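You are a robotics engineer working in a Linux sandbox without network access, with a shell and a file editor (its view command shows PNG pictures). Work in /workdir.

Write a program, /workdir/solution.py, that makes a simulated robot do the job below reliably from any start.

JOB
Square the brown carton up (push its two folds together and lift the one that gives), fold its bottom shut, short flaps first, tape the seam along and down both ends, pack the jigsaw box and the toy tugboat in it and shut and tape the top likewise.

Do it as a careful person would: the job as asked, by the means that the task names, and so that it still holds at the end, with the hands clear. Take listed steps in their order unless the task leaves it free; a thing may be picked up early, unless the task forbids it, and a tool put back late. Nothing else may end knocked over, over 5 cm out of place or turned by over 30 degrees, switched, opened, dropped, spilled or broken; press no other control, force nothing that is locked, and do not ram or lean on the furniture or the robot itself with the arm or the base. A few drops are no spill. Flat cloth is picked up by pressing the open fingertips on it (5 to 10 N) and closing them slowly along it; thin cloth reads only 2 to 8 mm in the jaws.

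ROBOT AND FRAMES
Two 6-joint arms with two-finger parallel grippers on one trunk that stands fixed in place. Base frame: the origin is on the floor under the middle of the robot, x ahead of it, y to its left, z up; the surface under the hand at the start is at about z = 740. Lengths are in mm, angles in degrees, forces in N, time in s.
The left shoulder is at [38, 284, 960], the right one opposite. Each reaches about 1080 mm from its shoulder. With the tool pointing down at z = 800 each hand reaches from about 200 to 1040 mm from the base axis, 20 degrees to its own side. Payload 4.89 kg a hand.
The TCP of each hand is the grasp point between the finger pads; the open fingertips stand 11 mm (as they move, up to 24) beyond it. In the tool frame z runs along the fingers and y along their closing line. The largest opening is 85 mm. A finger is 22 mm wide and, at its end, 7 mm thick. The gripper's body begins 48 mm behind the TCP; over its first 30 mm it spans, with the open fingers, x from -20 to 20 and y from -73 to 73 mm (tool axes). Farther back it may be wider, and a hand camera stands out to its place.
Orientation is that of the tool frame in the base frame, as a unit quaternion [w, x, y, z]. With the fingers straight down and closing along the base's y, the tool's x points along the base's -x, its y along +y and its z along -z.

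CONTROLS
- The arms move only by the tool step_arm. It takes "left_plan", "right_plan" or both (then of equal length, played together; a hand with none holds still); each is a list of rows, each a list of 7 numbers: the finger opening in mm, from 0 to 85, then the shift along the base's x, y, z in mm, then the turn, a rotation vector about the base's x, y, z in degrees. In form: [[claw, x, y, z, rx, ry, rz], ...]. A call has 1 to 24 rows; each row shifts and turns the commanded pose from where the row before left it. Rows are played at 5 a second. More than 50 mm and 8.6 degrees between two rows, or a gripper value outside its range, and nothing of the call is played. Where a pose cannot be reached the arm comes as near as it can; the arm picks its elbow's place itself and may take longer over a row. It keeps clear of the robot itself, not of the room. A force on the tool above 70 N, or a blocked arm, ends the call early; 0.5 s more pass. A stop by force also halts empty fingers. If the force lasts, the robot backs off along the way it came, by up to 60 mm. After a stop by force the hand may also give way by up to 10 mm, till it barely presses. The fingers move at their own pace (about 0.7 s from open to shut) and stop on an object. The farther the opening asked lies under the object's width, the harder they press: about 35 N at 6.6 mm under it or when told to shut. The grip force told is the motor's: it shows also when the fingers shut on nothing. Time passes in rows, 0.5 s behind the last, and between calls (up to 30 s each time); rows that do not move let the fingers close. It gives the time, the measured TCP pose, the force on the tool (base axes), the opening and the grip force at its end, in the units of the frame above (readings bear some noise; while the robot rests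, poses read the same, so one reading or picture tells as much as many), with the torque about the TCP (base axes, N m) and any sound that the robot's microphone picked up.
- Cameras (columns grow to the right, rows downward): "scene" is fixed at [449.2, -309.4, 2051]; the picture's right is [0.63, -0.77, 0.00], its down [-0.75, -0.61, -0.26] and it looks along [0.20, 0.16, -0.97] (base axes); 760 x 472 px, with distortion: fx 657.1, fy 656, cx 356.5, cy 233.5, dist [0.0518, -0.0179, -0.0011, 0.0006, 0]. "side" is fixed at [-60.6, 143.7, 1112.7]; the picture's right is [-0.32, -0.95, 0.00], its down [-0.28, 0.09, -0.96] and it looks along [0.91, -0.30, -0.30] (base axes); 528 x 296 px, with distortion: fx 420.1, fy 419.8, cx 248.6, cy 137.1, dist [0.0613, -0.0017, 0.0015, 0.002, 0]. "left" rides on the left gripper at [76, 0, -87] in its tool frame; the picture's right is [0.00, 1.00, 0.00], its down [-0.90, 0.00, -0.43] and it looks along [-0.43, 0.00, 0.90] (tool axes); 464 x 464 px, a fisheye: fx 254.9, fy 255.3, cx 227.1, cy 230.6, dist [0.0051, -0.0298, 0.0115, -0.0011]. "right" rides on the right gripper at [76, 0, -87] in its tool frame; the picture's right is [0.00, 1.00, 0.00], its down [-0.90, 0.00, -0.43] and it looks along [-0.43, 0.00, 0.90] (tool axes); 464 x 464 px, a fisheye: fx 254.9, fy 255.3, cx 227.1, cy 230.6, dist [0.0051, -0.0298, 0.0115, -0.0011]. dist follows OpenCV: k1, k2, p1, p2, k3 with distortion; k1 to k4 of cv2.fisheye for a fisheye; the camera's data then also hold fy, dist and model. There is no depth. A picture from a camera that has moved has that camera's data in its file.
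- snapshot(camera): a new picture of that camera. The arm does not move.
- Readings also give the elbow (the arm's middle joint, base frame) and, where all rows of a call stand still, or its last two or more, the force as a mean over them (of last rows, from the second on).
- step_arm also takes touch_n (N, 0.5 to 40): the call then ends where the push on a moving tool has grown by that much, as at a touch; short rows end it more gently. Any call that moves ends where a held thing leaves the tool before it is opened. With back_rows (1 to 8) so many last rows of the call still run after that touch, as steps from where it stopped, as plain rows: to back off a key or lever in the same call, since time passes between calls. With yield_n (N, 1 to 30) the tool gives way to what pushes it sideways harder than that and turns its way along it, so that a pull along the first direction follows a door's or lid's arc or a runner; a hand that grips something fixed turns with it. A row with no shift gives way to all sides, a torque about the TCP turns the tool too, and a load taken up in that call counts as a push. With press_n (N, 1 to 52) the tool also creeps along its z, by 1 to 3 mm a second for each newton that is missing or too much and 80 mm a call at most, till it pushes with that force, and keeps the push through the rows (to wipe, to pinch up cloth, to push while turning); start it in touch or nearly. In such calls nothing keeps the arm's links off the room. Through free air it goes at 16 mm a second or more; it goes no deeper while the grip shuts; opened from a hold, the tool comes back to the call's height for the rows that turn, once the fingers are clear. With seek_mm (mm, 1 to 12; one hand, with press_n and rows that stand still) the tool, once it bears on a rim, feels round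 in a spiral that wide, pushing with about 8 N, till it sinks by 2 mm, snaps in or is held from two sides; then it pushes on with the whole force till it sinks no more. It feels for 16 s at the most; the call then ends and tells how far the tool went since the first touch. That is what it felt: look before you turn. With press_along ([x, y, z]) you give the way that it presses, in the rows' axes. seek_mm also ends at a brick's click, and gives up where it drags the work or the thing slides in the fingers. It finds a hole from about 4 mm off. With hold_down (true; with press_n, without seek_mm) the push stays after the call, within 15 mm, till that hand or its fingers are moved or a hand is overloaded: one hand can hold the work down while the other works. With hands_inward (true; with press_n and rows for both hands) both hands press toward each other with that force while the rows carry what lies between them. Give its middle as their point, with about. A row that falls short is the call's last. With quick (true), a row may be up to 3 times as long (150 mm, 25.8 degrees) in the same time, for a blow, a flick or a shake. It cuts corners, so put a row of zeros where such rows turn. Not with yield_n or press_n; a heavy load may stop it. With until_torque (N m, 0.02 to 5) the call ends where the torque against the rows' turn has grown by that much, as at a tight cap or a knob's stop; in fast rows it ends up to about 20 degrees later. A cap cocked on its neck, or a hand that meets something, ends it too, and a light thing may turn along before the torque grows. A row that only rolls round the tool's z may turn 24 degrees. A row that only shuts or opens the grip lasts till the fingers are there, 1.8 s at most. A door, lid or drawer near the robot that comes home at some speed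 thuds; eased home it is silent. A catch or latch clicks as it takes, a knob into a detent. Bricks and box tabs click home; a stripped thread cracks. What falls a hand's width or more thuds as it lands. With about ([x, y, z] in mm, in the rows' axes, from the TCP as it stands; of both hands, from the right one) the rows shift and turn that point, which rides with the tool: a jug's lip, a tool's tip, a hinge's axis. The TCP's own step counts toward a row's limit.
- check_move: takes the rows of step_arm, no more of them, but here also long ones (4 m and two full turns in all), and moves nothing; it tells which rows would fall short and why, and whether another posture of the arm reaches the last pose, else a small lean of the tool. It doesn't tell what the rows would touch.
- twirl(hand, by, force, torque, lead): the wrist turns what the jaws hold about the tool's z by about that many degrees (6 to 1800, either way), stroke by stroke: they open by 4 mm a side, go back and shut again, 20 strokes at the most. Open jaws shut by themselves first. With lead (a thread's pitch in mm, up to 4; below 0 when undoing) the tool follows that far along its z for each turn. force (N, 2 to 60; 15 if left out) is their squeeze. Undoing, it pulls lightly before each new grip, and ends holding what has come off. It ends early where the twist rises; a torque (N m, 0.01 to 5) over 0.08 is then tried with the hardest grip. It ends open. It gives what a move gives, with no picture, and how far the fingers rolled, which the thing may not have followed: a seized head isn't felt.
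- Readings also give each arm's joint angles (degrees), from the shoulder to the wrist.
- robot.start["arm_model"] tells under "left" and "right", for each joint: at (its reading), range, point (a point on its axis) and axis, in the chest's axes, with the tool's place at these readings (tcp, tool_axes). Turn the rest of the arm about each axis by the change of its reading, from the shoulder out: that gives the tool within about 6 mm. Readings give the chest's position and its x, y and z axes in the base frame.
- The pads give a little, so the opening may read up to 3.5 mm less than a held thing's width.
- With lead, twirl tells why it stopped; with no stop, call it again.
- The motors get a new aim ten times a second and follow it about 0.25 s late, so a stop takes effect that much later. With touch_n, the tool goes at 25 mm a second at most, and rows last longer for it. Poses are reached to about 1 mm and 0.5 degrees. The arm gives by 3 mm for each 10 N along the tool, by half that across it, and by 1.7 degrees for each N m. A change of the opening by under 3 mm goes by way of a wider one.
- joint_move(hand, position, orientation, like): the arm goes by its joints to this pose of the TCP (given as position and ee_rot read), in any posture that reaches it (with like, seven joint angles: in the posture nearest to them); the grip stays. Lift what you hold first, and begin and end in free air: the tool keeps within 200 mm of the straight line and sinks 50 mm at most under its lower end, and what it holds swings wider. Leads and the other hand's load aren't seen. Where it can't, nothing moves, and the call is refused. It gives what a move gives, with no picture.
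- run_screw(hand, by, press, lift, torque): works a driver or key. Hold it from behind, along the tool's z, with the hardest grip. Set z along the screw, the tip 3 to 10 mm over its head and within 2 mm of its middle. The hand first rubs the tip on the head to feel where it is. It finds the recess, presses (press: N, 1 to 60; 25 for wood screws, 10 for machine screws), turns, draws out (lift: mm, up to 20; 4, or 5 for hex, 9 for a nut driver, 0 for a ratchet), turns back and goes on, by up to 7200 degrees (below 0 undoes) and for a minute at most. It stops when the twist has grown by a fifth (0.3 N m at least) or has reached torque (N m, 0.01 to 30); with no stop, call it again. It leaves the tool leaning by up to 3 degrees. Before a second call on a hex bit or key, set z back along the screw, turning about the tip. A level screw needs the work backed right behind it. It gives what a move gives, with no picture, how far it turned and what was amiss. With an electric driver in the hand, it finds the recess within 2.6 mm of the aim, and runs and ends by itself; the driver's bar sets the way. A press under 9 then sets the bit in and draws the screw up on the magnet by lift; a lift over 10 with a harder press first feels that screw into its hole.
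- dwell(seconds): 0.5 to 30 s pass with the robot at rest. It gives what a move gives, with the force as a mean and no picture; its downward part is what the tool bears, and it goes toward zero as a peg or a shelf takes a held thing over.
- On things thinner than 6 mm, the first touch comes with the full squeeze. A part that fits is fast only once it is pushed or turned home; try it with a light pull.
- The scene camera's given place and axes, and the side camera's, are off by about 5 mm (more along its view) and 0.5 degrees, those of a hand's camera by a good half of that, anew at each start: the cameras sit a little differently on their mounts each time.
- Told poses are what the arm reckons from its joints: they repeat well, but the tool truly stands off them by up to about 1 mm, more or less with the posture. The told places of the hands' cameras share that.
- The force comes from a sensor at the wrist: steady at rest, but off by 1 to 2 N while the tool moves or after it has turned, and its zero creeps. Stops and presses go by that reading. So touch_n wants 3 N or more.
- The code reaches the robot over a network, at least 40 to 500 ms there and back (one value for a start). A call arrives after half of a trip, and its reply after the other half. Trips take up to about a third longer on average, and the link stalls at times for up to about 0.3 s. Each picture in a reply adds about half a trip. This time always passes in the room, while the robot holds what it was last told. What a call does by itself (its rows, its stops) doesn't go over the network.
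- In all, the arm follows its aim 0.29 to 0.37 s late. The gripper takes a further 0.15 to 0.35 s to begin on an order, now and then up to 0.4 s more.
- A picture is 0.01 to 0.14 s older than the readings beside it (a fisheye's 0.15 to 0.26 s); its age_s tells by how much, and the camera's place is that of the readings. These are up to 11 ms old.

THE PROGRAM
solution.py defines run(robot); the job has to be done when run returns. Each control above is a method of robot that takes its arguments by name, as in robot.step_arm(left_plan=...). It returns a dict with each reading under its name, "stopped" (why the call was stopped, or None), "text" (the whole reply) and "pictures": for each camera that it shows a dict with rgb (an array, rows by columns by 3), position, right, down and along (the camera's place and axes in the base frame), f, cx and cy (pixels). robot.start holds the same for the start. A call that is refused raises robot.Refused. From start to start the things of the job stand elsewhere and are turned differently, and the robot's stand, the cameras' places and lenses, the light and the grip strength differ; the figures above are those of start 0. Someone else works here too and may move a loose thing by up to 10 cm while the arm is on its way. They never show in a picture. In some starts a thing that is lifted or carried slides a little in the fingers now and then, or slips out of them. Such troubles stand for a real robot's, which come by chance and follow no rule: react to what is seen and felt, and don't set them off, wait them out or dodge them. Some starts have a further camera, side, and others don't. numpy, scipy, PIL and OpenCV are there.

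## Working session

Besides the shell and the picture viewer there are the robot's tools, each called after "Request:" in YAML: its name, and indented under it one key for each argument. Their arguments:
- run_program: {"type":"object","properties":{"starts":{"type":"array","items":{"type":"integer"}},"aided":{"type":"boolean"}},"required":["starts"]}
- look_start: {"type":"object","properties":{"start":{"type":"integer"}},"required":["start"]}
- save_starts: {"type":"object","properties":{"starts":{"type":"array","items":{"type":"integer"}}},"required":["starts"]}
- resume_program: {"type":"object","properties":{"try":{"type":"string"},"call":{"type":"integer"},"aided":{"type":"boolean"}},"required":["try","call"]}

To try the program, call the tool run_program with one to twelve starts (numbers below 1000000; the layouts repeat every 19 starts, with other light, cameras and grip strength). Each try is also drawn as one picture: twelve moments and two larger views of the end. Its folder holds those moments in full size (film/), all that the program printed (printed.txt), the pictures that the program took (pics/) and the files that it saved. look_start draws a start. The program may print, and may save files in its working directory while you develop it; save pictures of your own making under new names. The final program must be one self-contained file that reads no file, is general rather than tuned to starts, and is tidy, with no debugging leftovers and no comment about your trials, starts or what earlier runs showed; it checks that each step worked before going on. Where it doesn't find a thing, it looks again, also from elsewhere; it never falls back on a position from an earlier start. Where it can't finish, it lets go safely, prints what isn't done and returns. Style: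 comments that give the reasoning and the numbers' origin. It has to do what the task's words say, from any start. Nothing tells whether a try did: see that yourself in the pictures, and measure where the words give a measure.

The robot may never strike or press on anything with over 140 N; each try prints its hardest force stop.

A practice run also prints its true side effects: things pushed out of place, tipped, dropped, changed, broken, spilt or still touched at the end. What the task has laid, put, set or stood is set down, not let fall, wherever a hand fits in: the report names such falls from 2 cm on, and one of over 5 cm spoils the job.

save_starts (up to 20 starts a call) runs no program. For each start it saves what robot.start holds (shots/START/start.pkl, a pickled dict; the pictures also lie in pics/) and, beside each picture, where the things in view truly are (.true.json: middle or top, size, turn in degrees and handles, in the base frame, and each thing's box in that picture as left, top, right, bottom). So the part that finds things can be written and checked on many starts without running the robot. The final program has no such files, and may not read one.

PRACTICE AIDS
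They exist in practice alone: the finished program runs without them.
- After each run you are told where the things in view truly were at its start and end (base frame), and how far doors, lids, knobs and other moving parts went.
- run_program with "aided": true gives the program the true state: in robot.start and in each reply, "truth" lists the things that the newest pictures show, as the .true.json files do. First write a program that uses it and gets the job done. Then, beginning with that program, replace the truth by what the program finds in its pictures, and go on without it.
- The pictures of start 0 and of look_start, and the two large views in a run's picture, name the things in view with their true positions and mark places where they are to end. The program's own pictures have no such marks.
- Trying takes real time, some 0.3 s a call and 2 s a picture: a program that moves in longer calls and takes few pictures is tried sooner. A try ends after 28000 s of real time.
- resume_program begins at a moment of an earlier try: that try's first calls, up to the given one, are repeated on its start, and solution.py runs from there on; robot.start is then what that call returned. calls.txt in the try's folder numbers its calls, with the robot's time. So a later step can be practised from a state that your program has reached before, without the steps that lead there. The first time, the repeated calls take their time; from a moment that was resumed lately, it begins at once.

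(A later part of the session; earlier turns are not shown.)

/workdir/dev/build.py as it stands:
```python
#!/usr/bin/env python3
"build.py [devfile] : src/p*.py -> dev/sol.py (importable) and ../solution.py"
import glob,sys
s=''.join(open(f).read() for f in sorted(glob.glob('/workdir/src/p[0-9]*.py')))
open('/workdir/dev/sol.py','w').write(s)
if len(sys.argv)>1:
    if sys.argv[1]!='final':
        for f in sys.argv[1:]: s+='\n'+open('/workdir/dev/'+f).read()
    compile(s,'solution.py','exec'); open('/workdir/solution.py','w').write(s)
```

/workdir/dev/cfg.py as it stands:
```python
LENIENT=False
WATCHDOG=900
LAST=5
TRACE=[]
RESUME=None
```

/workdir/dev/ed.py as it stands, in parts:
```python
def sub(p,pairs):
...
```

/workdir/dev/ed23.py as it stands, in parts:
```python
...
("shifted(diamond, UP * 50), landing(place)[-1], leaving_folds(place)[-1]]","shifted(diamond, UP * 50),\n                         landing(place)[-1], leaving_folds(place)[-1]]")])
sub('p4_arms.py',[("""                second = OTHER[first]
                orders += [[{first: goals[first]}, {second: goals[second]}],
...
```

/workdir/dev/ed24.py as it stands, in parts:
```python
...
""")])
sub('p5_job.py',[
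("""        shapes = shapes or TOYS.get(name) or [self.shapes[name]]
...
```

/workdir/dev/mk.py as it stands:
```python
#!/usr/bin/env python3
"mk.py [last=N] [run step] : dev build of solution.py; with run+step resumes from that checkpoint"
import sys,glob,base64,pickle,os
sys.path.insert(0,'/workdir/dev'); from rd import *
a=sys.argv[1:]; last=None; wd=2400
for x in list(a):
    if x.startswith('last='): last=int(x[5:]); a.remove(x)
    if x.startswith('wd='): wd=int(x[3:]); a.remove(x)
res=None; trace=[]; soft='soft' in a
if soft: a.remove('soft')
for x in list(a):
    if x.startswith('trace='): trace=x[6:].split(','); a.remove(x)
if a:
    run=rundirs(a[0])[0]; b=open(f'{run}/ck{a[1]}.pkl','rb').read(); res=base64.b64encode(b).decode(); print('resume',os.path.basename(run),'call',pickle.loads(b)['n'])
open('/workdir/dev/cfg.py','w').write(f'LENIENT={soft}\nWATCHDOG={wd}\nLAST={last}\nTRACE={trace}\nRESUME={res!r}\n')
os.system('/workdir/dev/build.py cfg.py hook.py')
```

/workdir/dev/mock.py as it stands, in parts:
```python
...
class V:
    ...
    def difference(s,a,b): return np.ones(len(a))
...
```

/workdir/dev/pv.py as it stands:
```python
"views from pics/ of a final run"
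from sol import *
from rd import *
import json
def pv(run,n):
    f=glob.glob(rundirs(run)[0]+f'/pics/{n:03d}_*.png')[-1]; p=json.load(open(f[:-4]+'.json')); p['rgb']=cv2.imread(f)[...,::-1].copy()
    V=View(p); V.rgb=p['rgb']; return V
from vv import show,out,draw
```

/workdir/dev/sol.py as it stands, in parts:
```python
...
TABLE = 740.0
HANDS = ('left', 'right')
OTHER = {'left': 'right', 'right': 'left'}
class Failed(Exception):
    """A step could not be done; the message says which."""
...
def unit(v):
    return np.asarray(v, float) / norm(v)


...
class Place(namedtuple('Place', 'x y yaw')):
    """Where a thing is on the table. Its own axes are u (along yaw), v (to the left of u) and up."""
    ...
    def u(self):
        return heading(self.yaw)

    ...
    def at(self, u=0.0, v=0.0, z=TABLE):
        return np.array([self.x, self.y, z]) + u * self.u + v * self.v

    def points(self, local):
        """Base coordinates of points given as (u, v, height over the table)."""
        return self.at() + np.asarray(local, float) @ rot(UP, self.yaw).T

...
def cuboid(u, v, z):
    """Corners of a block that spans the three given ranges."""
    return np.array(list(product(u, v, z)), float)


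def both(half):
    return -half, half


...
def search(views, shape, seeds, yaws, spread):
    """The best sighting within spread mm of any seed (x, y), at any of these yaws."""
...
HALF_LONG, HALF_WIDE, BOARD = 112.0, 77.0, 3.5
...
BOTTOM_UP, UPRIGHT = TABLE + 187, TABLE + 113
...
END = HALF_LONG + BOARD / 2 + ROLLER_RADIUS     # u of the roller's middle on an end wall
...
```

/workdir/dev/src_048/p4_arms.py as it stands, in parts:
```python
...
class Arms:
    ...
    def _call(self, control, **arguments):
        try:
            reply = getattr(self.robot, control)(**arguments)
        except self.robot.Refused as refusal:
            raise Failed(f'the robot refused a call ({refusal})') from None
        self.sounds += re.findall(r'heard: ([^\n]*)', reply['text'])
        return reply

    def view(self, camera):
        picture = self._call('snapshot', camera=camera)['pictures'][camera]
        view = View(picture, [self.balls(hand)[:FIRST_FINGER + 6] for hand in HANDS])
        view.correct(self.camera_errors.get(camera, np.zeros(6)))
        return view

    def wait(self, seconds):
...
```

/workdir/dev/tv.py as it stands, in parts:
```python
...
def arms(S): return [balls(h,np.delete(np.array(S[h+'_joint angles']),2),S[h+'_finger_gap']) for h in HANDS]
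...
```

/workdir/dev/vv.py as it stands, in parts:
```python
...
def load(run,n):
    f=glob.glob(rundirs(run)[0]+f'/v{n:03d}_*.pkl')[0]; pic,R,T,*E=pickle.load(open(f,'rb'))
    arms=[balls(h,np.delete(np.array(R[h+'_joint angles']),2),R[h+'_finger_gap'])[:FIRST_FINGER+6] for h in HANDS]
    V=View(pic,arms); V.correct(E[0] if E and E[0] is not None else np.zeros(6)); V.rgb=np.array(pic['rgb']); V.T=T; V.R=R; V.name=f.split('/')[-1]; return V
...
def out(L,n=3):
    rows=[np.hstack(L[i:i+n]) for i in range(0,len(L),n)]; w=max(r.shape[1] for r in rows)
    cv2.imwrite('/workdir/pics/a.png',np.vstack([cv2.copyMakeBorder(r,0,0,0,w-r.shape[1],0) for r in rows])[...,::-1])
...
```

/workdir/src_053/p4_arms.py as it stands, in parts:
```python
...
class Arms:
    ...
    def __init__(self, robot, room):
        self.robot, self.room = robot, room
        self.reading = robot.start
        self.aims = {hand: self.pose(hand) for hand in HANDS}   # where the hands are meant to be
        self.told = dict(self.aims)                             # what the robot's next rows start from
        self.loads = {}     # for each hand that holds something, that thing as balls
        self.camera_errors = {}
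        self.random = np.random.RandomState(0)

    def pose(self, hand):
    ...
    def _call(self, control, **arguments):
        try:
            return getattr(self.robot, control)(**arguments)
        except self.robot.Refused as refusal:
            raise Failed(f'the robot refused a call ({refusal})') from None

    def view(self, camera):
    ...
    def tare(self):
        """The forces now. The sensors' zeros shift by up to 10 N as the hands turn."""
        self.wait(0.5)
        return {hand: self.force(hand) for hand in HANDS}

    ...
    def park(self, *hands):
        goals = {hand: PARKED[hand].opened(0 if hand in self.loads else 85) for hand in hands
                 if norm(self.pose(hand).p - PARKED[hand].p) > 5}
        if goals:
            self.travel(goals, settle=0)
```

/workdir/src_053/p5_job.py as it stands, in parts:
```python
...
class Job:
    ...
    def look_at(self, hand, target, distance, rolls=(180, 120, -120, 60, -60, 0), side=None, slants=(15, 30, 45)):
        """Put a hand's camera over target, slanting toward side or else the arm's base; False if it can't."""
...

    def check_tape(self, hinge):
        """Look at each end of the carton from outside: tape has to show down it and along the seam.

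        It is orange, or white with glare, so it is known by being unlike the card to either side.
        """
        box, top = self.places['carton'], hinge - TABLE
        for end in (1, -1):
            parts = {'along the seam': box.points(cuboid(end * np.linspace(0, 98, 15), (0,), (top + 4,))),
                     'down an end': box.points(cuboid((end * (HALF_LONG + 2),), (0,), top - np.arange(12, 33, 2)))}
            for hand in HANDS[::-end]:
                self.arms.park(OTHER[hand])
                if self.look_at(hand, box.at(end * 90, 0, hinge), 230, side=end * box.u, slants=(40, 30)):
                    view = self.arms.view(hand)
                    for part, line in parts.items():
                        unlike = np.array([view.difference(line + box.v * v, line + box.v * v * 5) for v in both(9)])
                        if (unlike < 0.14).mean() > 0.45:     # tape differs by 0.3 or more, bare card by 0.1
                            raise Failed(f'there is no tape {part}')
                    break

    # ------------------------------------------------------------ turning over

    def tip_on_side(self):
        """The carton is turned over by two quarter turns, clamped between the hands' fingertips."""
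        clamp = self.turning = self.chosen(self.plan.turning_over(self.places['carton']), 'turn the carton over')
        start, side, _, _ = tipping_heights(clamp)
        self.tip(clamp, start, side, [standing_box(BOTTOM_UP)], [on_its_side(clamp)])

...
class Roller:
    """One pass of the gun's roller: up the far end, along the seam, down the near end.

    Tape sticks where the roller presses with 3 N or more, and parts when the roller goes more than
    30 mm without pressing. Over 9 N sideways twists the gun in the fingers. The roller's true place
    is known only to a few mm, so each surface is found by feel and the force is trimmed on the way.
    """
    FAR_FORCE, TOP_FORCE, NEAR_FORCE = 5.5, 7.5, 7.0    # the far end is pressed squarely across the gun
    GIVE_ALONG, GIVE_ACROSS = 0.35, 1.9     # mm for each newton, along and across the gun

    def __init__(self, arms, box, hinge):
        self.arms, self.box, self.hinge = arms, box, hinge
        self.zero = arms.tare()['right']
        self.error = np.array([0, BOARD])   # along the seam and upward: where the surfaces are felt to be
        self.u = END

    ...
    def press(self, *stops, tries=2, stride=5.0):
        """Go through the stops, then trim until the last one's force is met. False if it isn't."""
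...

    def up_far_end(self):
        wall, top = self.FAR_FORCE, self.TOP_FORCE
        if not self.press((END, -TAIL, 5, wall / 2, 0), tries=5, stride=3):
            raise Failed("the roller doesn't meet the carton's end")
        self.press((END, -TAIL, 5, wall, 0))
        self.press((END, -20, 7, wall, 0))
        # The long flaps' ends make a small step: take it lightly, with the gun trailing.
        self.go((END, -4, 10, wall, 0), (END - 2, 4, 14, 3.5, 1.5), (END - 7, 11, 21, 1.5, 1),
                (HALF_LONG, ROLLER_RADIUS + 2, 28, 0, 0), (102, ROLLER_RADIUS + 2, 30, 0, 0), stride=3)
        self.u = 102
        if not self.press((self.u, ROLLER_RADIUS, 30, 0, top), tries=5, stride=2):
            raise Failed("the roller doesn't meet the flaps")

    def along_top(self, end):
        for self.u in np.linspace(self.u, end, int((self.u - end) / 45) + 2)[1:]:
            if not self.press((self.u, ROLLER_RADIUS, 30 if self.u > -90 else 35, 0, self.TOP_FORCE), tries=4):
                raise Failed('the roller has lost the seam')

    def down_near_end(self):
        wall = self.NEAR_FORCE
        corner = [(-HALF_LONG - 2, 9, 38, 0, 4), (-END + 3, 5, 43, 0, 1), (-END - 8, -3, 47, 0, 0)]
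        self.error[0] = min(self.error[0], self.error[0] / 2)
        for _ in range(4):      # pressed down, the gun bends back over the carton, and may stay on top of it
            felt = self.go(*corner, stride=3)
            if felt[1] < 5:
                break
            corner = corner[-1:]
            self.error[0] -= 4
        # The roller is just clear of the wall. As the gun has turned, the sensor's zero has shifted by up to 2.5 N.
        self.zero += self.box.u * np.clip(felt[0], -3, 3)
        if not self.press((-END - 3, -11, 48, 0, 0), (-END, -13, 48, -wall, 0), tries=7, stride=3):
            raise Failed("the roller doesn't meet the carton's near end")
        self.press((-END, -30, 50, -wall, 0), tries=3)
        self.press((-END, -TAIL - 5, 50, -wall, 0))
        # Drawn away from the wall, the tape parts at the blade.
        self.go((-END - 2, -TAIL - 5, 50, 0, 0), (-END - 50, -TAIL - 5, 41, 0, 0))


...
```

View /workdir/pics/a.png

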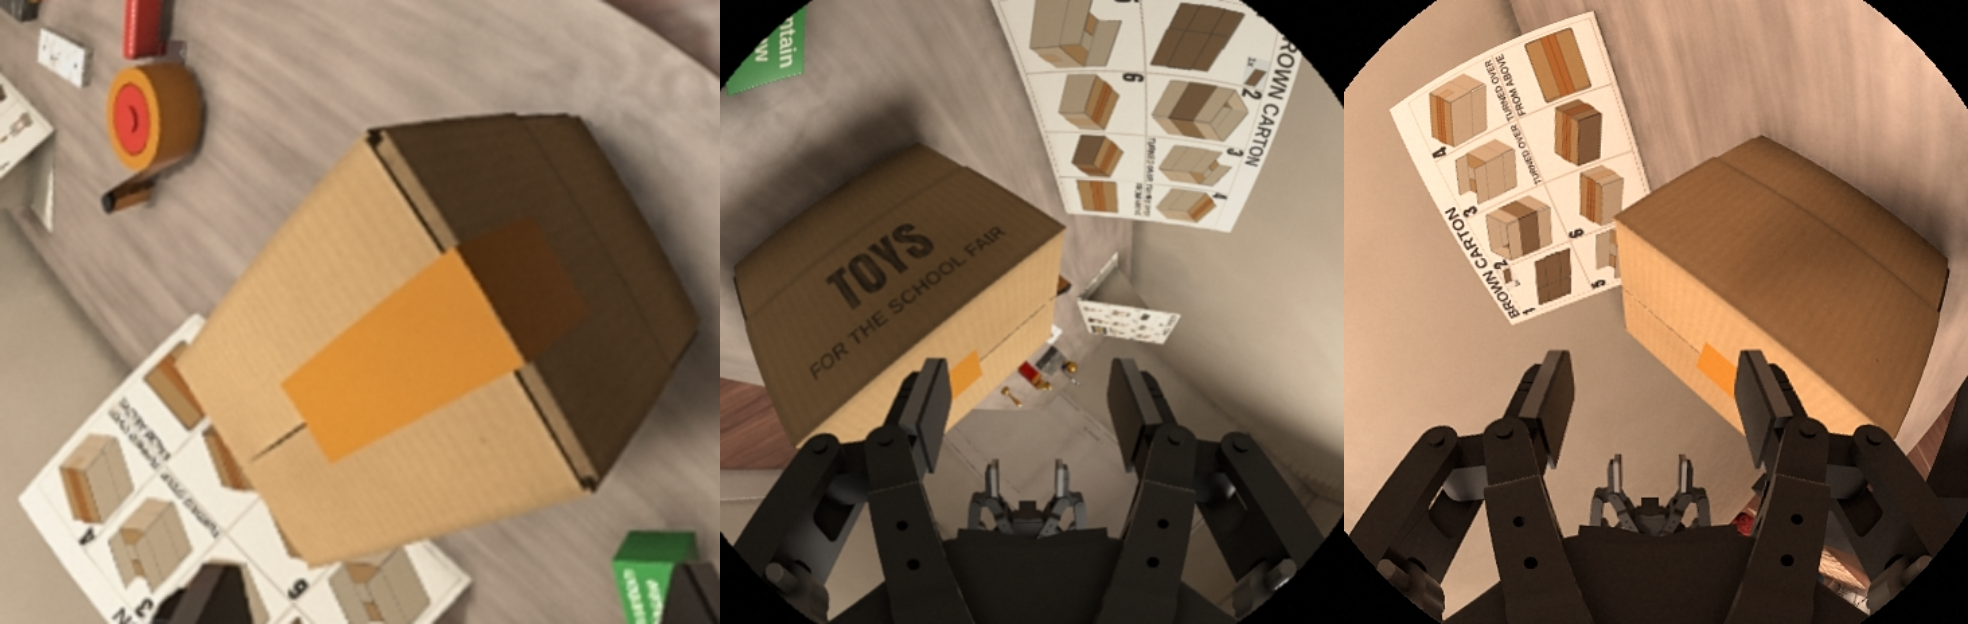

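```bash
cd /workdir; for s in 57 6 61 67 43; do echo "#### $s"; grep -i "snap\|roller\|== 7\|== 15\|FAIL" runs/048_start$s/log.txt | cut -c1-620; done; grep -i -h "snap" runs/04[3-9]_*/log.txt runs/05*/log.txt | sed 's/[0-9]\+//g' | sort | uniq -c | sort -rn | head
```

```text
#### 57
   !189 heard: snap
  roller 126,-53:1.9,-0.1e0,4 126,-53:5.0,-0.2e-1,4 126,-20:4.9,-1.5e-1,4 102,14:-0.2,-0.7e-1,4 102,12:-0.5,6.1e-1,4 60,12:0.7,5.9e-1,3 18,12:0.8,7.1e-1,2 -23,12:1.0,6.8e-1,2 -64,12:1.1,7.4e-1,2 -106,12:0.7,6.8e-1,2 -134,-3:-0.2,-1.1e-1,1 -126,-13:-6.5,-1.0e-1,1 -126,-30:-6.3,-0.5e-1,1 -126,-58:-6.6,-0.4e-1,1 -176,-58:-0.3,-1.8e-1,1
== 7 tip the carton on its side call 209 t=710 real=880 C[706,-225,871] y-10 t90 Kb=90 Fb=90 Lb=94 W=89 Rb=94 
   !365 heard: rip, snap, rip
   !368 heard: snap
  roller 126,-53:2.7,-0.6e0,4 126,-53:5.2,-1.1e0,4 126,-20:4.6,-1.4e0,4 102,14:0.0,-1.0e-1,4 102,12:0.3,7.2e-1,4 60,12:1.4,5.9e-1,4 18,12:1.3,7.2e-1,3 -23,12:1.0,7.1e-1,3 -64,12:1.2,7.5e-1,3 -106,12:1.2,6.2e-1,3 -134,-3:-0.0,-0.9e-1,2 -126,-13:-8.0,-0.8e-1,2 -126,-30:-5.9,-0.3e-2,2 -126,-58:-6.4,0.1e-1,2 -176,-58:0.1,-1.1e-1,2
== 15 put the tape gun back call 392 t=1316 real=1718 C[706,-229,797] y170 t90 Kb=90 Kt=90 Fb=90 Ft=90 Lb=90 Lt=95 W=89 Rb=90 Rt=94 
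#### 6
   !169 heard: snap
  roller 126,-53:3.4,-0.7e0,4 126,-53:6.0,-0.3e0,4 126,-20:5.5,-0.9e0,4 102,14:-0.2,0.0e0,4 102,12:-0.9,6.7e0,4 60,12:-0.4,7.2e0,3 18,12:0.5,7.4e0,3 -23,12:0.2,7.0e0,3 -64,12:0.5,6.9e0,3 -106,12:0.4,7.5e0,3 -134,-3:-2.0,0.8e0,3 -126,-13:-4.0,0.7e0,3 -126,-13:-4.3,0.6e2,3 -126,-13:-4.6,0.9e4,3 -126,-13:-5.5,0.4e6,3 -126,-30:-5.2,1.2e7,3 -126,-30:-5.8,0.5e8,3 -126,-58:-4.7,1.0e9,3 -126,-58:-5.6,0.8e11,3 -176,-58:0.5,0.0e12,3
== 7 tip the carton on its side call 193 t=668 real=823 C[685,-178,871] y22 t90 Kb=90 Fb=90 Lb=94 W=89 Rb=94 
   !351 heard: rip, snap, rip
   !354 heard: snap
  roller 126,-53:3.1,-0.7e0,4 126,-53:5.5,-0.4e0,4 126,-20:4.7,-0.2e0,4 102,14:-1.0,-0.7e-1,4 102,12:-2.4,6.7e-1,4 60,12:-0.5,5.9e-1,3 18,12:-0.3,6.9e-1,2 -23,12:-0.5,6.8e-1,2 -64,12:-1.4,7.5e-1,2 -106,12:-4.5,2.0e-1,2 -106,12:-7.6,7.4e-1,-1 -134,-3:-2.1,-0.5e-1,-1 -126,-13:-3.2,0.6e-1,-1 -126,-13:-4.3,0.6e2,-1 -126,-13:-5.4,0.6e4,-1 -126,-30:-6.0,1.2e5,-1 -126,-58:-4.6,0.5e5,-1 -126,-58:-5.8,1.3e7,-1 -176,-58:0.2,0.0e8,-1
== 15 put the tape gun back call 376 t=1259 real=1675 C[682,-177,797] y-158 t90 Kb=90 Kt=90 Fb=90 Ft=90 Lb=90 Lt=94 W=89 Rb=90 Rt=93 
#### 61
   !166 heard: snap
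  roller 126,-53:3.3,-0.5e0,4 126,-53:5.9,0.2e0,4 126,-20:5.0,-1.2e0,4 102,14:0.4,-0.3e0,4 102,12:-0.6,9.8e0,4 102,12:0.7,7.3e0,5 60,12:0.4,8.1e0,5 18,12:1.5,9.0e0,5 -23,12:1.2,7.4e0,5 -64,12:1.2,8.1e0,5 -106,12:1.5,7.5e0,5 -134,-3:0.1,-0.3e0,5 -126,-13:-7.2,-0.2e0,5 -126,-30:-6.1,0.7e0,5 -126,-58:-6.5,0.9e1,5 -176,-58:-0.1,-0.7e1,5
== 7 tip the carton on its side call 187 t=666 real=790 C[707,-197,871] y-9 t90 Kb=90 Fb=90 Lb=94 W=89 Rb=93 
   !345 heard: snap, rip
   !347 heard: snap
  roller 126,-53:2.7,-1.3e0,4 126,-53:5.5,-0.8e0,4 126,-20:5.5,-1.3e0,4 102,14:0.5,-0.1e0,4 102,12:0.1,3.4e0,4 102,12:-0.5,7.3e0,1 60,12:1.2,7.4e0,1 18,12:1.3,7.9e0,1 -23,12:1.5,7.5e0,1 -64,12:1.4,7.8e0,1 -106,12:1.2,8.2e0,1 -134,-3:0.1,-0.3e0,1 -126,-13:-6.1,-0.9e0,1 -126,-30:-6.7,0.3e1,1 -126,-58:-6.7,0.8e1,1 -176,-58:-0.1,-0.9e1,1
== 15 put the tape gun back call 372 t=1292 real=1654 C[709,-198,797] y170 t90 Kb=90 Kt=90 Fb=90 Ft=90 Lb=90 Lt=94 W=89 Rb=90 Rt=93 
#### 67
   !190 heard: snap
  roller 126,-53:5.1,0.0e0,4 126,-53:3.2,-0.2e3,4 126,-53:6.2,0.0e3,4 126,-20:5.3,-1.1e4,4 102,14:0.4,-1.2e4,4 102,12:0.7,8.3e4,4 60,12:2.1,8.1e4,4 18,12:1.3,5.8e4,4 18,12:1.4,7.3e4,3 -23,12:1.4,7.6e4,3 -64,12:1.8,7.6e4,3 -106,12:1.8,5.8e4,3 -106,12:1.1,7.6e4,2 -134,-3:0.7,-2.4e2,2 -126,-13:-6.1,-3.3e2,2 -126,-30:-6.2,-1.9e3,2 -126,-58:-7.0,-1.4e3,2 -176,-58:0.2,-2.4e3,2
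== 7 tip the carton on its side call 211 t=765 real=867 C[726,-246,871] y-9 t90 Kb=90 Fb=90 Lb=94 W=89 Rb=93 
   !376 heard: rip, snap, rip
   !378 heard: snap
  roller 126,-53:4.0,-0.4e0,4 126,-53:5.7,0.1e2,4 126,-20:5.7,-1.9e2,4 102,14:1.0,-1.8e2,4 102,12:0.5,7.3e2,4 60,12:2.0,5.8e2,4 60,12:2.1,5.9e2,3 60,12:1.3,8.0e2,2 18,12:5.1,5.5e2,2 18,12:4.2,7.6e2,1 -23,12:2.7,8.4e2,1 -64,12:2.5,6.8e2,1 -106,12:2.4,6.5e2,1 -134,-3:0.9,-2.7e1,0 -126,-13:-7.3,-2.4e1,0 -126,-30:-5.8,-1.8e1,0 -126,-58:-5.8,-2.2e2,0 -176,-58:0.2,-2.5e3,0
== 15 put the tape gun back call 403 t=1421 real=1769 C[723,-244,797] y171 t90 Kb=90 Kt=90 Fb=90 Ft=90 Lb=90 Lt=95 W=89 Rb=90 Rt=93 
#### 43
   !157 heard: snap
  roller 126,-53:2.9,-0.3e0,4 126,-53:4.7,0.4e0,4 126,-20:5.6,-0.6e-1,4 102,14:-1.1,0.6e-1,4 102,12:-2.2,7.7e-1,4 60,12:-0.3,7.9e-1,4 18,12:-0.1,7.6e-1,4 -23,12:0.3,7.5e-1,4 -64,12:-0.2,7.2e-1,4 -106,12:-0.2,8.5e-1,4 -134,-3:-1.4,1.7e-1,4 -126,-13:-6.9,1.3e-1,4 -126,-30:-6.3,2.6e-1,4 -126,-58:-7.1,2.4e-1,4 -176,-58:0.1,1.0e-1,4
== 7 tip the carton on its side call 179 t=602 real=760 C[569,-79,871] y-39 t90 Kb=90 Fb=90 Lb=94 W=89 Rb=94 
  FAIL#236 Failed('the left hand lost what it held') move:1224 < travel:1303 < approach:1453 < pack:1975 C[568,-80,797] y140 t90 Kb=90 Kt=-22 Fb=90 Ft=-21 Lb=92 W=89 Rb=92 
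  FAIL#276 Failed('found no free way for the arms') travel:1305 < approach:1453 < pack:1975 C[568,-80,797] y140 t90 Kb=90 Kt=-22 Fb=90 Ft=-21 Lb=92 W=89 Rb=92 
  FAIL#310 Failed('found no free way for the arms') travel:1305 < approach:1453 < pack:1975 C[568,-80,797] y140 t90 Kb=90 Kt=-22 Fb=90 Ft=-21 Lb=92 W=89 Rb=92 
   !457 heard: snap
  roller 126,-53:2.3,0.0e0,4 126,-53:4.3,1.1e0,4 126,-20:5.6,-0.6e-2,4 102,14:-1.8,1.6e-2,4 102,12:-2.6,8.4e-2,4 60,12:-0.9,5.0e-2,4 60,12:-1.9,8.9e-2,3 18,12:-1.1,7.5e-2,3 -23,12:-0.2,7.7e-2,3 -64,12:-0.4,8.2e-2,3 -106,12:-2.2,8.5e-2,3 -134,-3:-2.0,1.9e-2,4 -126,-13:-7.7,2.1e-2,4 -126,-30:-6.7,2.1e-2,4 -126,-58:-6.5,3.0e-2,4 -176,-58:-0.2,1.4e-2,4
== 15 put the tape gun back call 479 t=1498 real=1987 C[569,-80,797] y140 t90 Kb=90 Kt=90 Fb=90 Ft=90 Lb=90 Lt=94 W=89 Rb=90 Rt=94 
     59    ! heard: snap
      4    ! heard: rip, snap, rip
      2    ! heard: snap, rip
```

```bash
cd /workdir/dev; sed -n 8,19p hook.py | cut -c1-330; cat > t20.py <<'E'
from vv import *
L=[]
for s in (57,6,61,67,43,70):
    fs=sorted(glob.glob(f'/workdir/runs/048_start{s}/v*_left.pkl')); 
    for f in fs[::-1]:
        V=load(f'48.{s}',int(f.split('/')[-1][1:4]))
        a=.978*V.axes[2][2]-.208*V.axes[1][2]
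        if abs(V.eye[2]+230*a-853)<9 and min(abs(a+.766),abs(a+.866))<.02: break
    im=cv2.resize(V.rgb[90:270,140:320],(420,420),interpolation=cv2.INTER_CUBIC)
    if im.mean()<100: im=(255*(im/255.)**.7).astype(np.uint8)
    cv2.putText(im,str(s),(4,18),0,.7,(0,255,255),2); L.append(im)
out(L,3)
E
python t20.py; grep -n "def across_seam" -A16 ../src/p3_poses.py | cut -c1-170; grep -n "def taping" -A22 ../src/p3_poses.py | cut -c1-170
```

```text
    def _see(s,r):
        s.t=r.get('t',s.t)
        if r.get('truth'): s.T={**s.T,**{o['name']:o for o in r['truth']}}; s.now={o['name']:o for o in r['truth']}
    def __getattr__(s,k):
        def f(**kw):
            s.n+=1; r=getattr(s._r,k)(**kw); s._see(r)
            odd=[l for l in r['text'].split('\n') if l and not l.startswith(('stops so far','left_','right_','chest','t:','truth','left joints allow','right joints allow')) and 'as much as was asked' not in l]
            if k=='snapshot':
                s.pics+=1; _pk.dump((r['pictures'][kw['camera']],_JOB.arms.reading and {q:v for q,v in _JOB.arms.reading.items() if q not in('pictures','truth')},dict(s.T),_JOB.arms.camera_errors.get(kw['camera'])),open(f'v{s.n:03d}_{kw["camera"]}.pkl','wb'))
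            elif odd and odd!=['heard: rip'] and not(kw.get('touch_n') and len(odd)==1 and 'touch' in odd[0] and _os.environ.get('x','1')=='0'): log(f'   !{s.n}',' | '.join(odd).replace('; the commanded pose is now the measured one','')[:150])
            return r
        return f
141:def across_seam(box, hinge):
142-    """The open left hand with a fingertip on each long flap, near the end where the tape finishes."""
143-    return touching(box.at(-85, 0, hinge + 2), leaning(-box.u, 20), 85, 1)
144-
145-
146-def beside_seam(box, hinge, swing):
147-    """The left hand out of the gun's way, but midway along, where it best keeps the carton from tipping."""
148-    return touching(box.at(0, 58, hinge + 2), leaning(heading(box.yaw + 90 + swing), 30), FOLD_GAP, 1)
149-
150-
151-# The gun is held by its handle, just behind the roll, with the hand leaning 45 degrees toward the
152-# handle's end: that reaches farthest, and the hand's camera sees the roller.
153-GUN_GRIP = Aim(np.array([-50.0, -17.0, 2.0]), frame(np.array([1.0, 0, -1]), np.array([1.0, 0, 0])), 55)
154-GUN_BALLS = np.array([(*GUN_HUB, 58), (100, -35, 0, 26), (*GUN_ROLLER, 16), (-100, -17, 0, 18), (-138, -17, 0, 18)])
155-GUN_LOAD = np.column_stack([(GUN_BALLS[:, :3] - GUN_GRIP.p) @ GUN_GRIP.R, GUN_BALLS[:, 3]])
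156-ROLLER_RADIUS = 12.0
157-
383:    def taping(self, box, hinge, **kw):
384-        def steps(swing):
385-            first, second = across_seam(box, hinge), beside_seam(box, hinge, swing)
386-            return [{'right': rolling(box, hinge, END + 18, -TAIL, 5)},
387-                    {'left': first, 'right': rolling(box, hinge, END + 18, 30, 8)},
388-                    {'right': rolling(box, hinge, HAND_OVER, ROLLER_RADIUS, 30)},
389-                    {'left': first.plus(UP * 25)}, {'left': second.plus(UP * 30)}, {'left': second},
390-                    {'right': rolling(box, hinge, -END, 0, 42)},
391-                    {'right': rolling(box, hinge, -END, -TAIL, 50)}]
392-        return self.room.best((0, 30, 55), steps, loads={'right': GUN_LOAD}, **kw)
393-
394-    def tipping(self, box, clamps, stages, **kw):
395-        """The clamp to tip the carton with; stages are indices into its tipping_heights."""
396-        def steps(clamp):
397-            heights = tipping_heights(clamp)
398-            poses = [(heights[3], 0, 0)]
399-            for first, last in zip(stages, stages[1:]):
400-                poses += [(heights[last] + 60, clamp.last, 50), (heights[last], clamp.last, 35),
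401-                          (heights[first] + 130, clamp.first, 35), (heights[first], clamp.first, 35)]
402-            return [clamping(box, box.at(z=z), clamp, pitch, extra) for z, pitch, extra in poses]
403-        return self.room.best(clamps, steps, **kw)
404-
405-    def standing(self, middle, **kw):
```

View /workdir/pics/a.png

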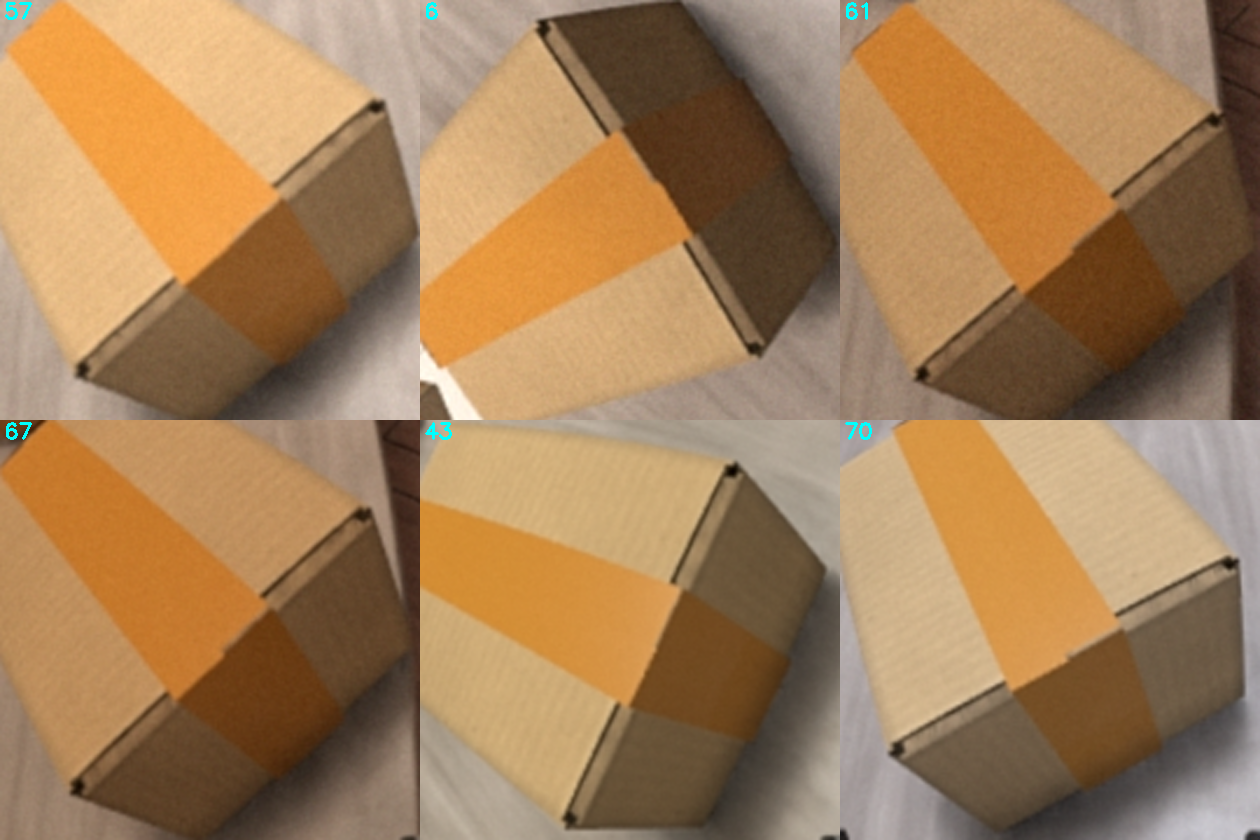

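```bash
cd /workdir; python - <<'E'
import glob,re
for f in sorted(glob.glob('runs/04[3-9]_*/log.txt')+glob.glob('runs/05*/log.txt')):
    t=open(f).read()
    for m in re.finditer(r'!(\d+) heard: (?:rip, )?snap, rip',t):
        n=int(m[1]); C={int(l.split()[0]):float(l.split()[1]) for l in open(f.replace('log','calls')) if l.split()[0].isdigit()}
        nx=re.search(r'!(\d+) heard: snap',t[m.end():])
        if n+5 not in C: print(f,n); continue
        print(f,n,nx and nx[1],' '.join(f"{'*' if k==n else ''}{k}:{C[k]-C[k-1]:.1f}" for k in range(n-6,n+6)))
E
grep -h -B0 -A0 "heard: snap$" runs/048_start43/log.txt; python - <<'E'
C={int(l.split()[0]):float(l.split()[1]) for l in open('/workdir/runs/048_start43/calls.txt') if l.split()[0].isdigit()}
for n in (157,457): print(' '.join(f"{'*' if k==n else ''}{k}:{C[k]-C[k-1]:.1f}" for k in range(n-6,n+3)))
E
cat dev/tails.py | head -30
```

```text
runs/044_start43/log.txt 465 491 459:0.9 460:0.0 461:1.6 462:1.0 463:2.7 464:1.5 *465:2.5 466:5.5 467:3.5 468:2.1 469:1.5 470:1.3
runs/044_start49/log.txt 355 357 349:3.3 350:3.7 351:4.9 352:1.7 353:2.5 354:1.6 *355:2.5 356:2.9 357:1.9 358:5.8 359:5.8 360:5.7
runs/048_start57/log.txt 365 368 359:3.0 360:3.7 361:5.7 362:1.0 363:2.9 364:2.2 *365:2.4 366:4.0 367:1.4 368:1.4 369:6.7 370:5.6
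runs/048_start6/log.txt 351 354 345:5.6 346:0.9 347:2.8 348:1.3 349:1.4 350:2.2 *351:2.3 352:1.4 353:2.9 354:2.6 355:5.6 356:5.6
runs/048_start61/log.txt 345 347 339:3.7 340:5.7 341:1.1 342:2.9 343:2.3 344:2.6 *345:3.1 346:1.4 347:1.8 348:5.9 349:5.7 350:5.7
runs/048_start67/log.txt 376 378 370:3.2 371:3.7 372:5.8 373:1.1 374:2.9 375:2.3 *376:2.5 377:3.0 378:2.6 379:5.8 380:6.7 381:5.7
   !157 heard: snap
--
   !457 heard: snap
151:5.5 152:0.9 153:2.7 154:2.1 155:2.3 156:2.9 *157:1.7 158:5.8 159:5.5
451:0.9 452:2.7 453:2.1 454:2.3 455:2.9 456:1.2 *457:1.5 458:5.8 459:5.5
"tails.py run: length of tape down each end, from the check_tape views"
from vv import *
import sys,re
for d in rundirs(sys.argv[1]):
    log=open(d+'/log.txt').read().split('\n'); run=sys.argv[1].split('.')[0]+'.'+d.split('start')[-1]; seen=[]; s=run+' '; step=None
    for l in log:
        if l.startswith('== '): step=int(l.split()[1])
        m=re.match(r'  tape#(\d+)',l)
        if m and int(m[1]) not in seen:
            n=int(m[1]); seen.append(n); V=load(run,n); hinge=BOTTOM_UP if step==6 else UPRIGHT
            box=Place(*pickle.load(open(d+f'/ck{step}.pkl','rb'))['job']['places']['carton'][2]); end=1 if (V.eye-box.at())@box.u>0 else -1
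            t=V.T.get('brown carton')
            depth=np.arange(-8,75,1.); line=box.points(cuboid((end*(HALF_LONG+2),),(0,),hinge-TABLE-depth))
            u=np.minimum(*[V.difference(line+box.v*v,line+box.v*v*5) for v in both(9)]); on=u>0.2
            k=20
            while k<len(on) and (on[k:k+3].any()): k+=1
            s+=f" {'B' if step==6 else 'T'}{'far' if end>0 else 'near'}:{depth[min(k,len(on)-1)] if k>20 else 0:.0f}"
        if l.startswith('  roller'):
            w=l.split(); s+=' ['+' '.join(x.split(':')[1].split('e')[0] for x in w[-5:] if ':' in x)+']\n      '
    print(s.rstrip())
```

```bash
cd /workdir/dev; cat > e.py <<'E'
from ed import sub
sub('p4_arms.py',[("""        self.camera_errors = {}
        self.random""","""        self.camera_errors = {}
        self.sounds = set()
        self.random"""),
("""            return getattr(self.robot, control)(**arguments)
        except self.robot.Refused as refusal:
            raise Failed(f'the robot refused a call ({refusal})') from None
""","""            reply = getattr(self.robot, control)(**arguments)
        except self.robot.Refused as refusal:
            raise Failed(f'the robot refused a call ({refusal})') from None
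        for line in re.findall('heard: (.*)', reply.get('text', '')):
            self.sounds.update(re.findall(r'\\w+', line))
        return reply

    def listen(self):
        \"\"\"The sounds that were heard since this was last asked.\"\"\"
        sounds, self.sounds = self.sounds, set()
        return sounds
""")])
sub('p5_job.py',[((("""        box, top = self.places['carton'], hinge - TABLE
        for end in (1, -1):"""),("""    def tip_on_side""")),"@@@")]) if 0 else None
s=open('../src/p5_job.py').read()
a=s.index('    def check_tape'); b=s.index("                    break\n",a)+len("                    break\n")
s=s[:a]+'''    def check_tape(self, hinge):
        """Look at the carton's ends from outside: tape has to show down them and all along the seam.

        It is orange, or white with glare, so it is known by being unlike the card to either side.
        No camera may get round the far end; there it was heard to unroll.
        """
        box, top = self.places['carton'], hinge - TABLE
        seam = box.points(cuboid(np.arange(-98, 99, 7), (0,), (top + 4,)))
        gaps = np.ones(len(seam), bool)

        def bare(view, line):       # tape differs by 0.3 or more, bare card by 0.1
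            return np.array([view.difference(line + box.v * v, line + box.v * v * 5) for v in both(9)]) < 0.14
        for end in (1, -1):
            tail = box.points(cuboid((end * (HALF_LONG + 2),), (0,), top - np.arange(12, 33, 2)))
            for hand in HANDS[::-end]:
                self.arms.park(OTHER[hand])
                if self.look_at(hand, box.at(end * 90, 0, hinge), 230, side=end * box.u, slants=(40, 30)):
                    view = self.arms.view(hand)
                    if bare(view, tail).mean() > 0.45:
                        raise Failed('there is no tape down an end')
                    gaps &= bare(view, seam).all(0)
                    break
        if gaps.sum() > 2:
            raise Failed("tape doesn't show all along the seam")
'''+s[b:]
open('../src/p5_job.py','w').write(s)
sub('p5_job.py',[("""    is known only to a few mm, so each surface is found by feel and the force is trimmed on the way.
""","""    is known only to a few mm, so each surface is found by feel and the force is trimmed on the way.
    Tape is heard to rip about every 30 mm as it unrolls, and to snap where it parts.
"""),
("""        self.zero = arms.tare()['right']
        self.error = np.array([0, BOARD])""","""        self.zero = arms.tare()['right']
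        arms.listen()
        self.error = np.array([0, BOARD])"""),
("""        self.press((END, -20, 7, wall, 0))
""","""        self.press((END, -20, 7, wall, 0))
        if 'rip' not in self.arms.listen():
            raise Failed("no tape unrolls on the carton's end")
"""),
("""                raise Failed('the roller has lost the seam')
""","""                raise Failed('the roller has lost the seam')
        self.expect_unbroken()
"""),
("""        self.press((-END, -30, 50, -wall, 0), tries=3)
""","""        self.press((-END, -30, 50, -wall, 0), tries=3)
        self.expect_unbroken()
"""),
("""    def up_far_end(self):""","""    def expect_unbroken(self):
        if 'snap' in self.arms.listen():
            raise Failed('the tape has parted')

    def up_far_end(self):""")])
E
python e.py; ./build.py; sed -n 100,135p hook.py | cut -c1-240; grep -n "text" mock.py | cut -c1-220
sed -i "s/elif odd and odd!=\['heard: rip'\] and/elif odd and/" hook.py
cat > t21.py <<'E'
from pv import *
import json
for run,ss in (('053',range(112,122)),('051',range(100,112))):
  for s in ss:
    o=''
    for f in sorted(glob.glob(f'/workdir/runs/{run}_start{s}/pics/*t.json')):
        p=json.load(open(f)); sight=.978*np.array(p['along'])-.208*np.array(p['down']); t=np.array(p['position'])+230*sight
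        if min(abs(sight[2]+.766),abs(sight[2]+.866))<.012 and min(abs(t[2]-928),abs(t[2]-853))<7:
            hinge=BOTTOM_UP if t[2]>900 else UPRIGHT
            side=unit(-sight*[1,1,0]); end=1 if side[0]>0 else -1; u=side*end; c=t-side*90
            box=Place(c[0],c[1],np.degrees(np.arctan2(u[1],u[0]))); V=pv(f'{int(run)}.{s}',int(f.split('/')[-1][:3]))
            seam=box.points(cuboid(np.arange(-98,99,7),(0,),(hinge-TABLE+4,)))
            d=np.array([V.difference(seam+box.v*v,seam+box.v*v*5) for v in both(9)]).max(0)
            o+=f" {'B' if t[2]>900 else 'T'}{'f' if end>0 else 'n'}:{(d<.14).sum()}/{np.sort(d)[2]:.2f}"
    print(s,o,flush=True)
E
timeout 120 python t21.py
```

```text
            r=_mv(self,st,**k); log('    ',_state(_SPY.T),*[_r(self.force(h)) for h in HANDS])
            if r: return r
        return False
    return _mv(self,*steps,**k)
import sys
if TRACE: Arms.move=_move
_wrap(Planner,'flaps',lambda s,r,*a,**k: None if k else log('   way',r[1],round(r[0])) if sys._getframe(2).f_code.co_name=='fold' and TRACE else None)
_RL=[]
_wrap(Roller,'go',lambda s,r,*a,**k: _RL.append(f'{a[-1][0]:.0f},{a[-1][1]:.0f}:{r[0]:.1f},{r[1]:.1f}'+('' if not s.error.any() else f'e{s.error[0]:.0f},{s.error[1]:.0f}')))
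def run(robot):
    global _JOB,_SPY
    t=_th.Timer(WATCHDOG,lambda:_os._exit(3)); t.daemon=True; t.start()
    _SPY=spy=_Spy(robot,0); _JOB=job=Job(spy); first=0
    if RESUME:
        d=_pk.loads(_b64.b64decode(RESUME)); first=d['step']; spy.n=d['n']; spy.T={**d['T'],**spy.T}
        job.room.blocks,job.room.edges=d['room']; job.arms.camera_errors=d.get('cams',{})
        for k,v in d['job'].items(): setattr(job,k,_unpack(v))
        job.arms.aims={h:Aim(*v) for h,v in d['aims'].items()}; job.arms.told=dict(job.arms.aims)
        if job.shapes['carton'].parts[0].shape==FLAT_CARTON.parts[0].shape and np.allclose(job.shapes['carton'].parts[0],FLAT_CARTON.parts[0]): job.shapes['carton']=FLAT_CARTON
    def checkpoint(k,name):
        if _RL: log('  roller',' '.join(_RL)); _RL.clear()
        log(f'== {k} {name} call {spy.n} t={spy.t:.0f} real={_time.time()-_T0:.0f}',_state(spy.T))
        _pk.dump(dict(cams=job.arms.camera_errors,step=k,n=spy.n,T=spy.T,room=(job.room.blocks,job.room.edges),aims={h:tuple(v) for h,v in job.arms.aims.items()},
            job={k:_pack(v) for k,v in vars(job).items() if k not in('room','plan','arms','steps')}),open(f'ck{k}.pkl','wb'))
    steps=job.steps()
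    def wrapped(k,name,f):
        def g():
            checkpoint(k,name)
            try: return f()
            except Exception as e:
                if _RL: log('  roller',' '.join(_RL)); _RL.clear()
                fr=[x for x in _tb.extract_tb(e.__traceback__) if x.name not in('g','<lambda>')]
                log(f'  FAIL#{spy.n}',repr(e),' < '.join(f'{x.name}:{x.lineno}' for x in fr[::-1][:5]),_state(spy.T)); raise
        return g
    job.steps=lambda:[(n,wrapped(k,n,f)) for k,(n,f) in enumerate(steps) if first<=k<(LAST or 99) or k==len(steps)-2]
    try:
7:    def __init__(s,i): s.start=dict(cam.start(i)); s.r=dict(s.start); s.r['text']=''; s.r['stopped']=None; s.rows=0; s.job=None; s.worst=(1e3,'')
112  Bn:0/0.75 Tf:1/0.17 Tn:0/0.80
113  Bn:0/0.78 Tf:0/0.19 Tn:0/0.79
114  Bn:0/0.74 Tf:2/0.15 Tn:0/0.77
115  Bn:0/0.79 Tf:1/0.17 Tn:0/0.82
116  Bn:12/0.02 Tf:0/0.35 Tn:0/0.79
117  Bf:0/0.21 Bn:0/0.80 Tf:0/0.22 Tn:0/0.77
118  Bn:0/0.76 Tf:0/0.22 Tn:0/0.76
119  Bf:1/0.19 Bn:0/0.73 Tf:0/0.20 Tn:0/0.72
120  Bn:0/0.78 Tf:0/0.39 Tn:0/0.82
121  Bf:1/0.18 Bn:0/0.78 Tf:1/0.17 Tn:0/0.79
100  Bf:0/0.22 Bn:0/0.67 Tf:0/0.25 Tn:0/0.71
101 
102  Bf:1/0.21 Bn:0/0.80 Tf:2/0.17 Tn:0/0.80
103  Bn:0/0.82 Tf:0/0.74 Tn:0/0.80
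104  Bf:1/0.17 Bn:0/0.77 Tf:1/0.17 Tn:0/0.79
105  Bn:0/0.77 Tn:0/0.78
106  Bn:0/0.76
107  Bf:1/0.17 Bn:0/0.76 Tf:2/0.15 Tn:0/0.77
108  Bf:1/0.17 Bn:0/0.73 Tf:0/0.20 Tn:0/0.73
109 
110  Bf:0/0.20 Bn:0/0.79 Tf:0/0.20 Tn:0/0.78
111  Bn:0/0.24 Bn:0/0.57 Tf:0/0.37 Tn:0/0.61
```

```bash
cd /workdir/dev; sed -i "s/s.r\['text'\]=''/s.r['text']='heard: rip'/" mock.py; ./mk.py last=8 wd=1000; timeout 100 python mock.py 2 2>&1 | tail -3; ./mk.py last=8 wd=1000
```

```text
layout 2: The carton is packed and taped.
   sim 1056 s, cpu 23 s (8, 'tape')
```

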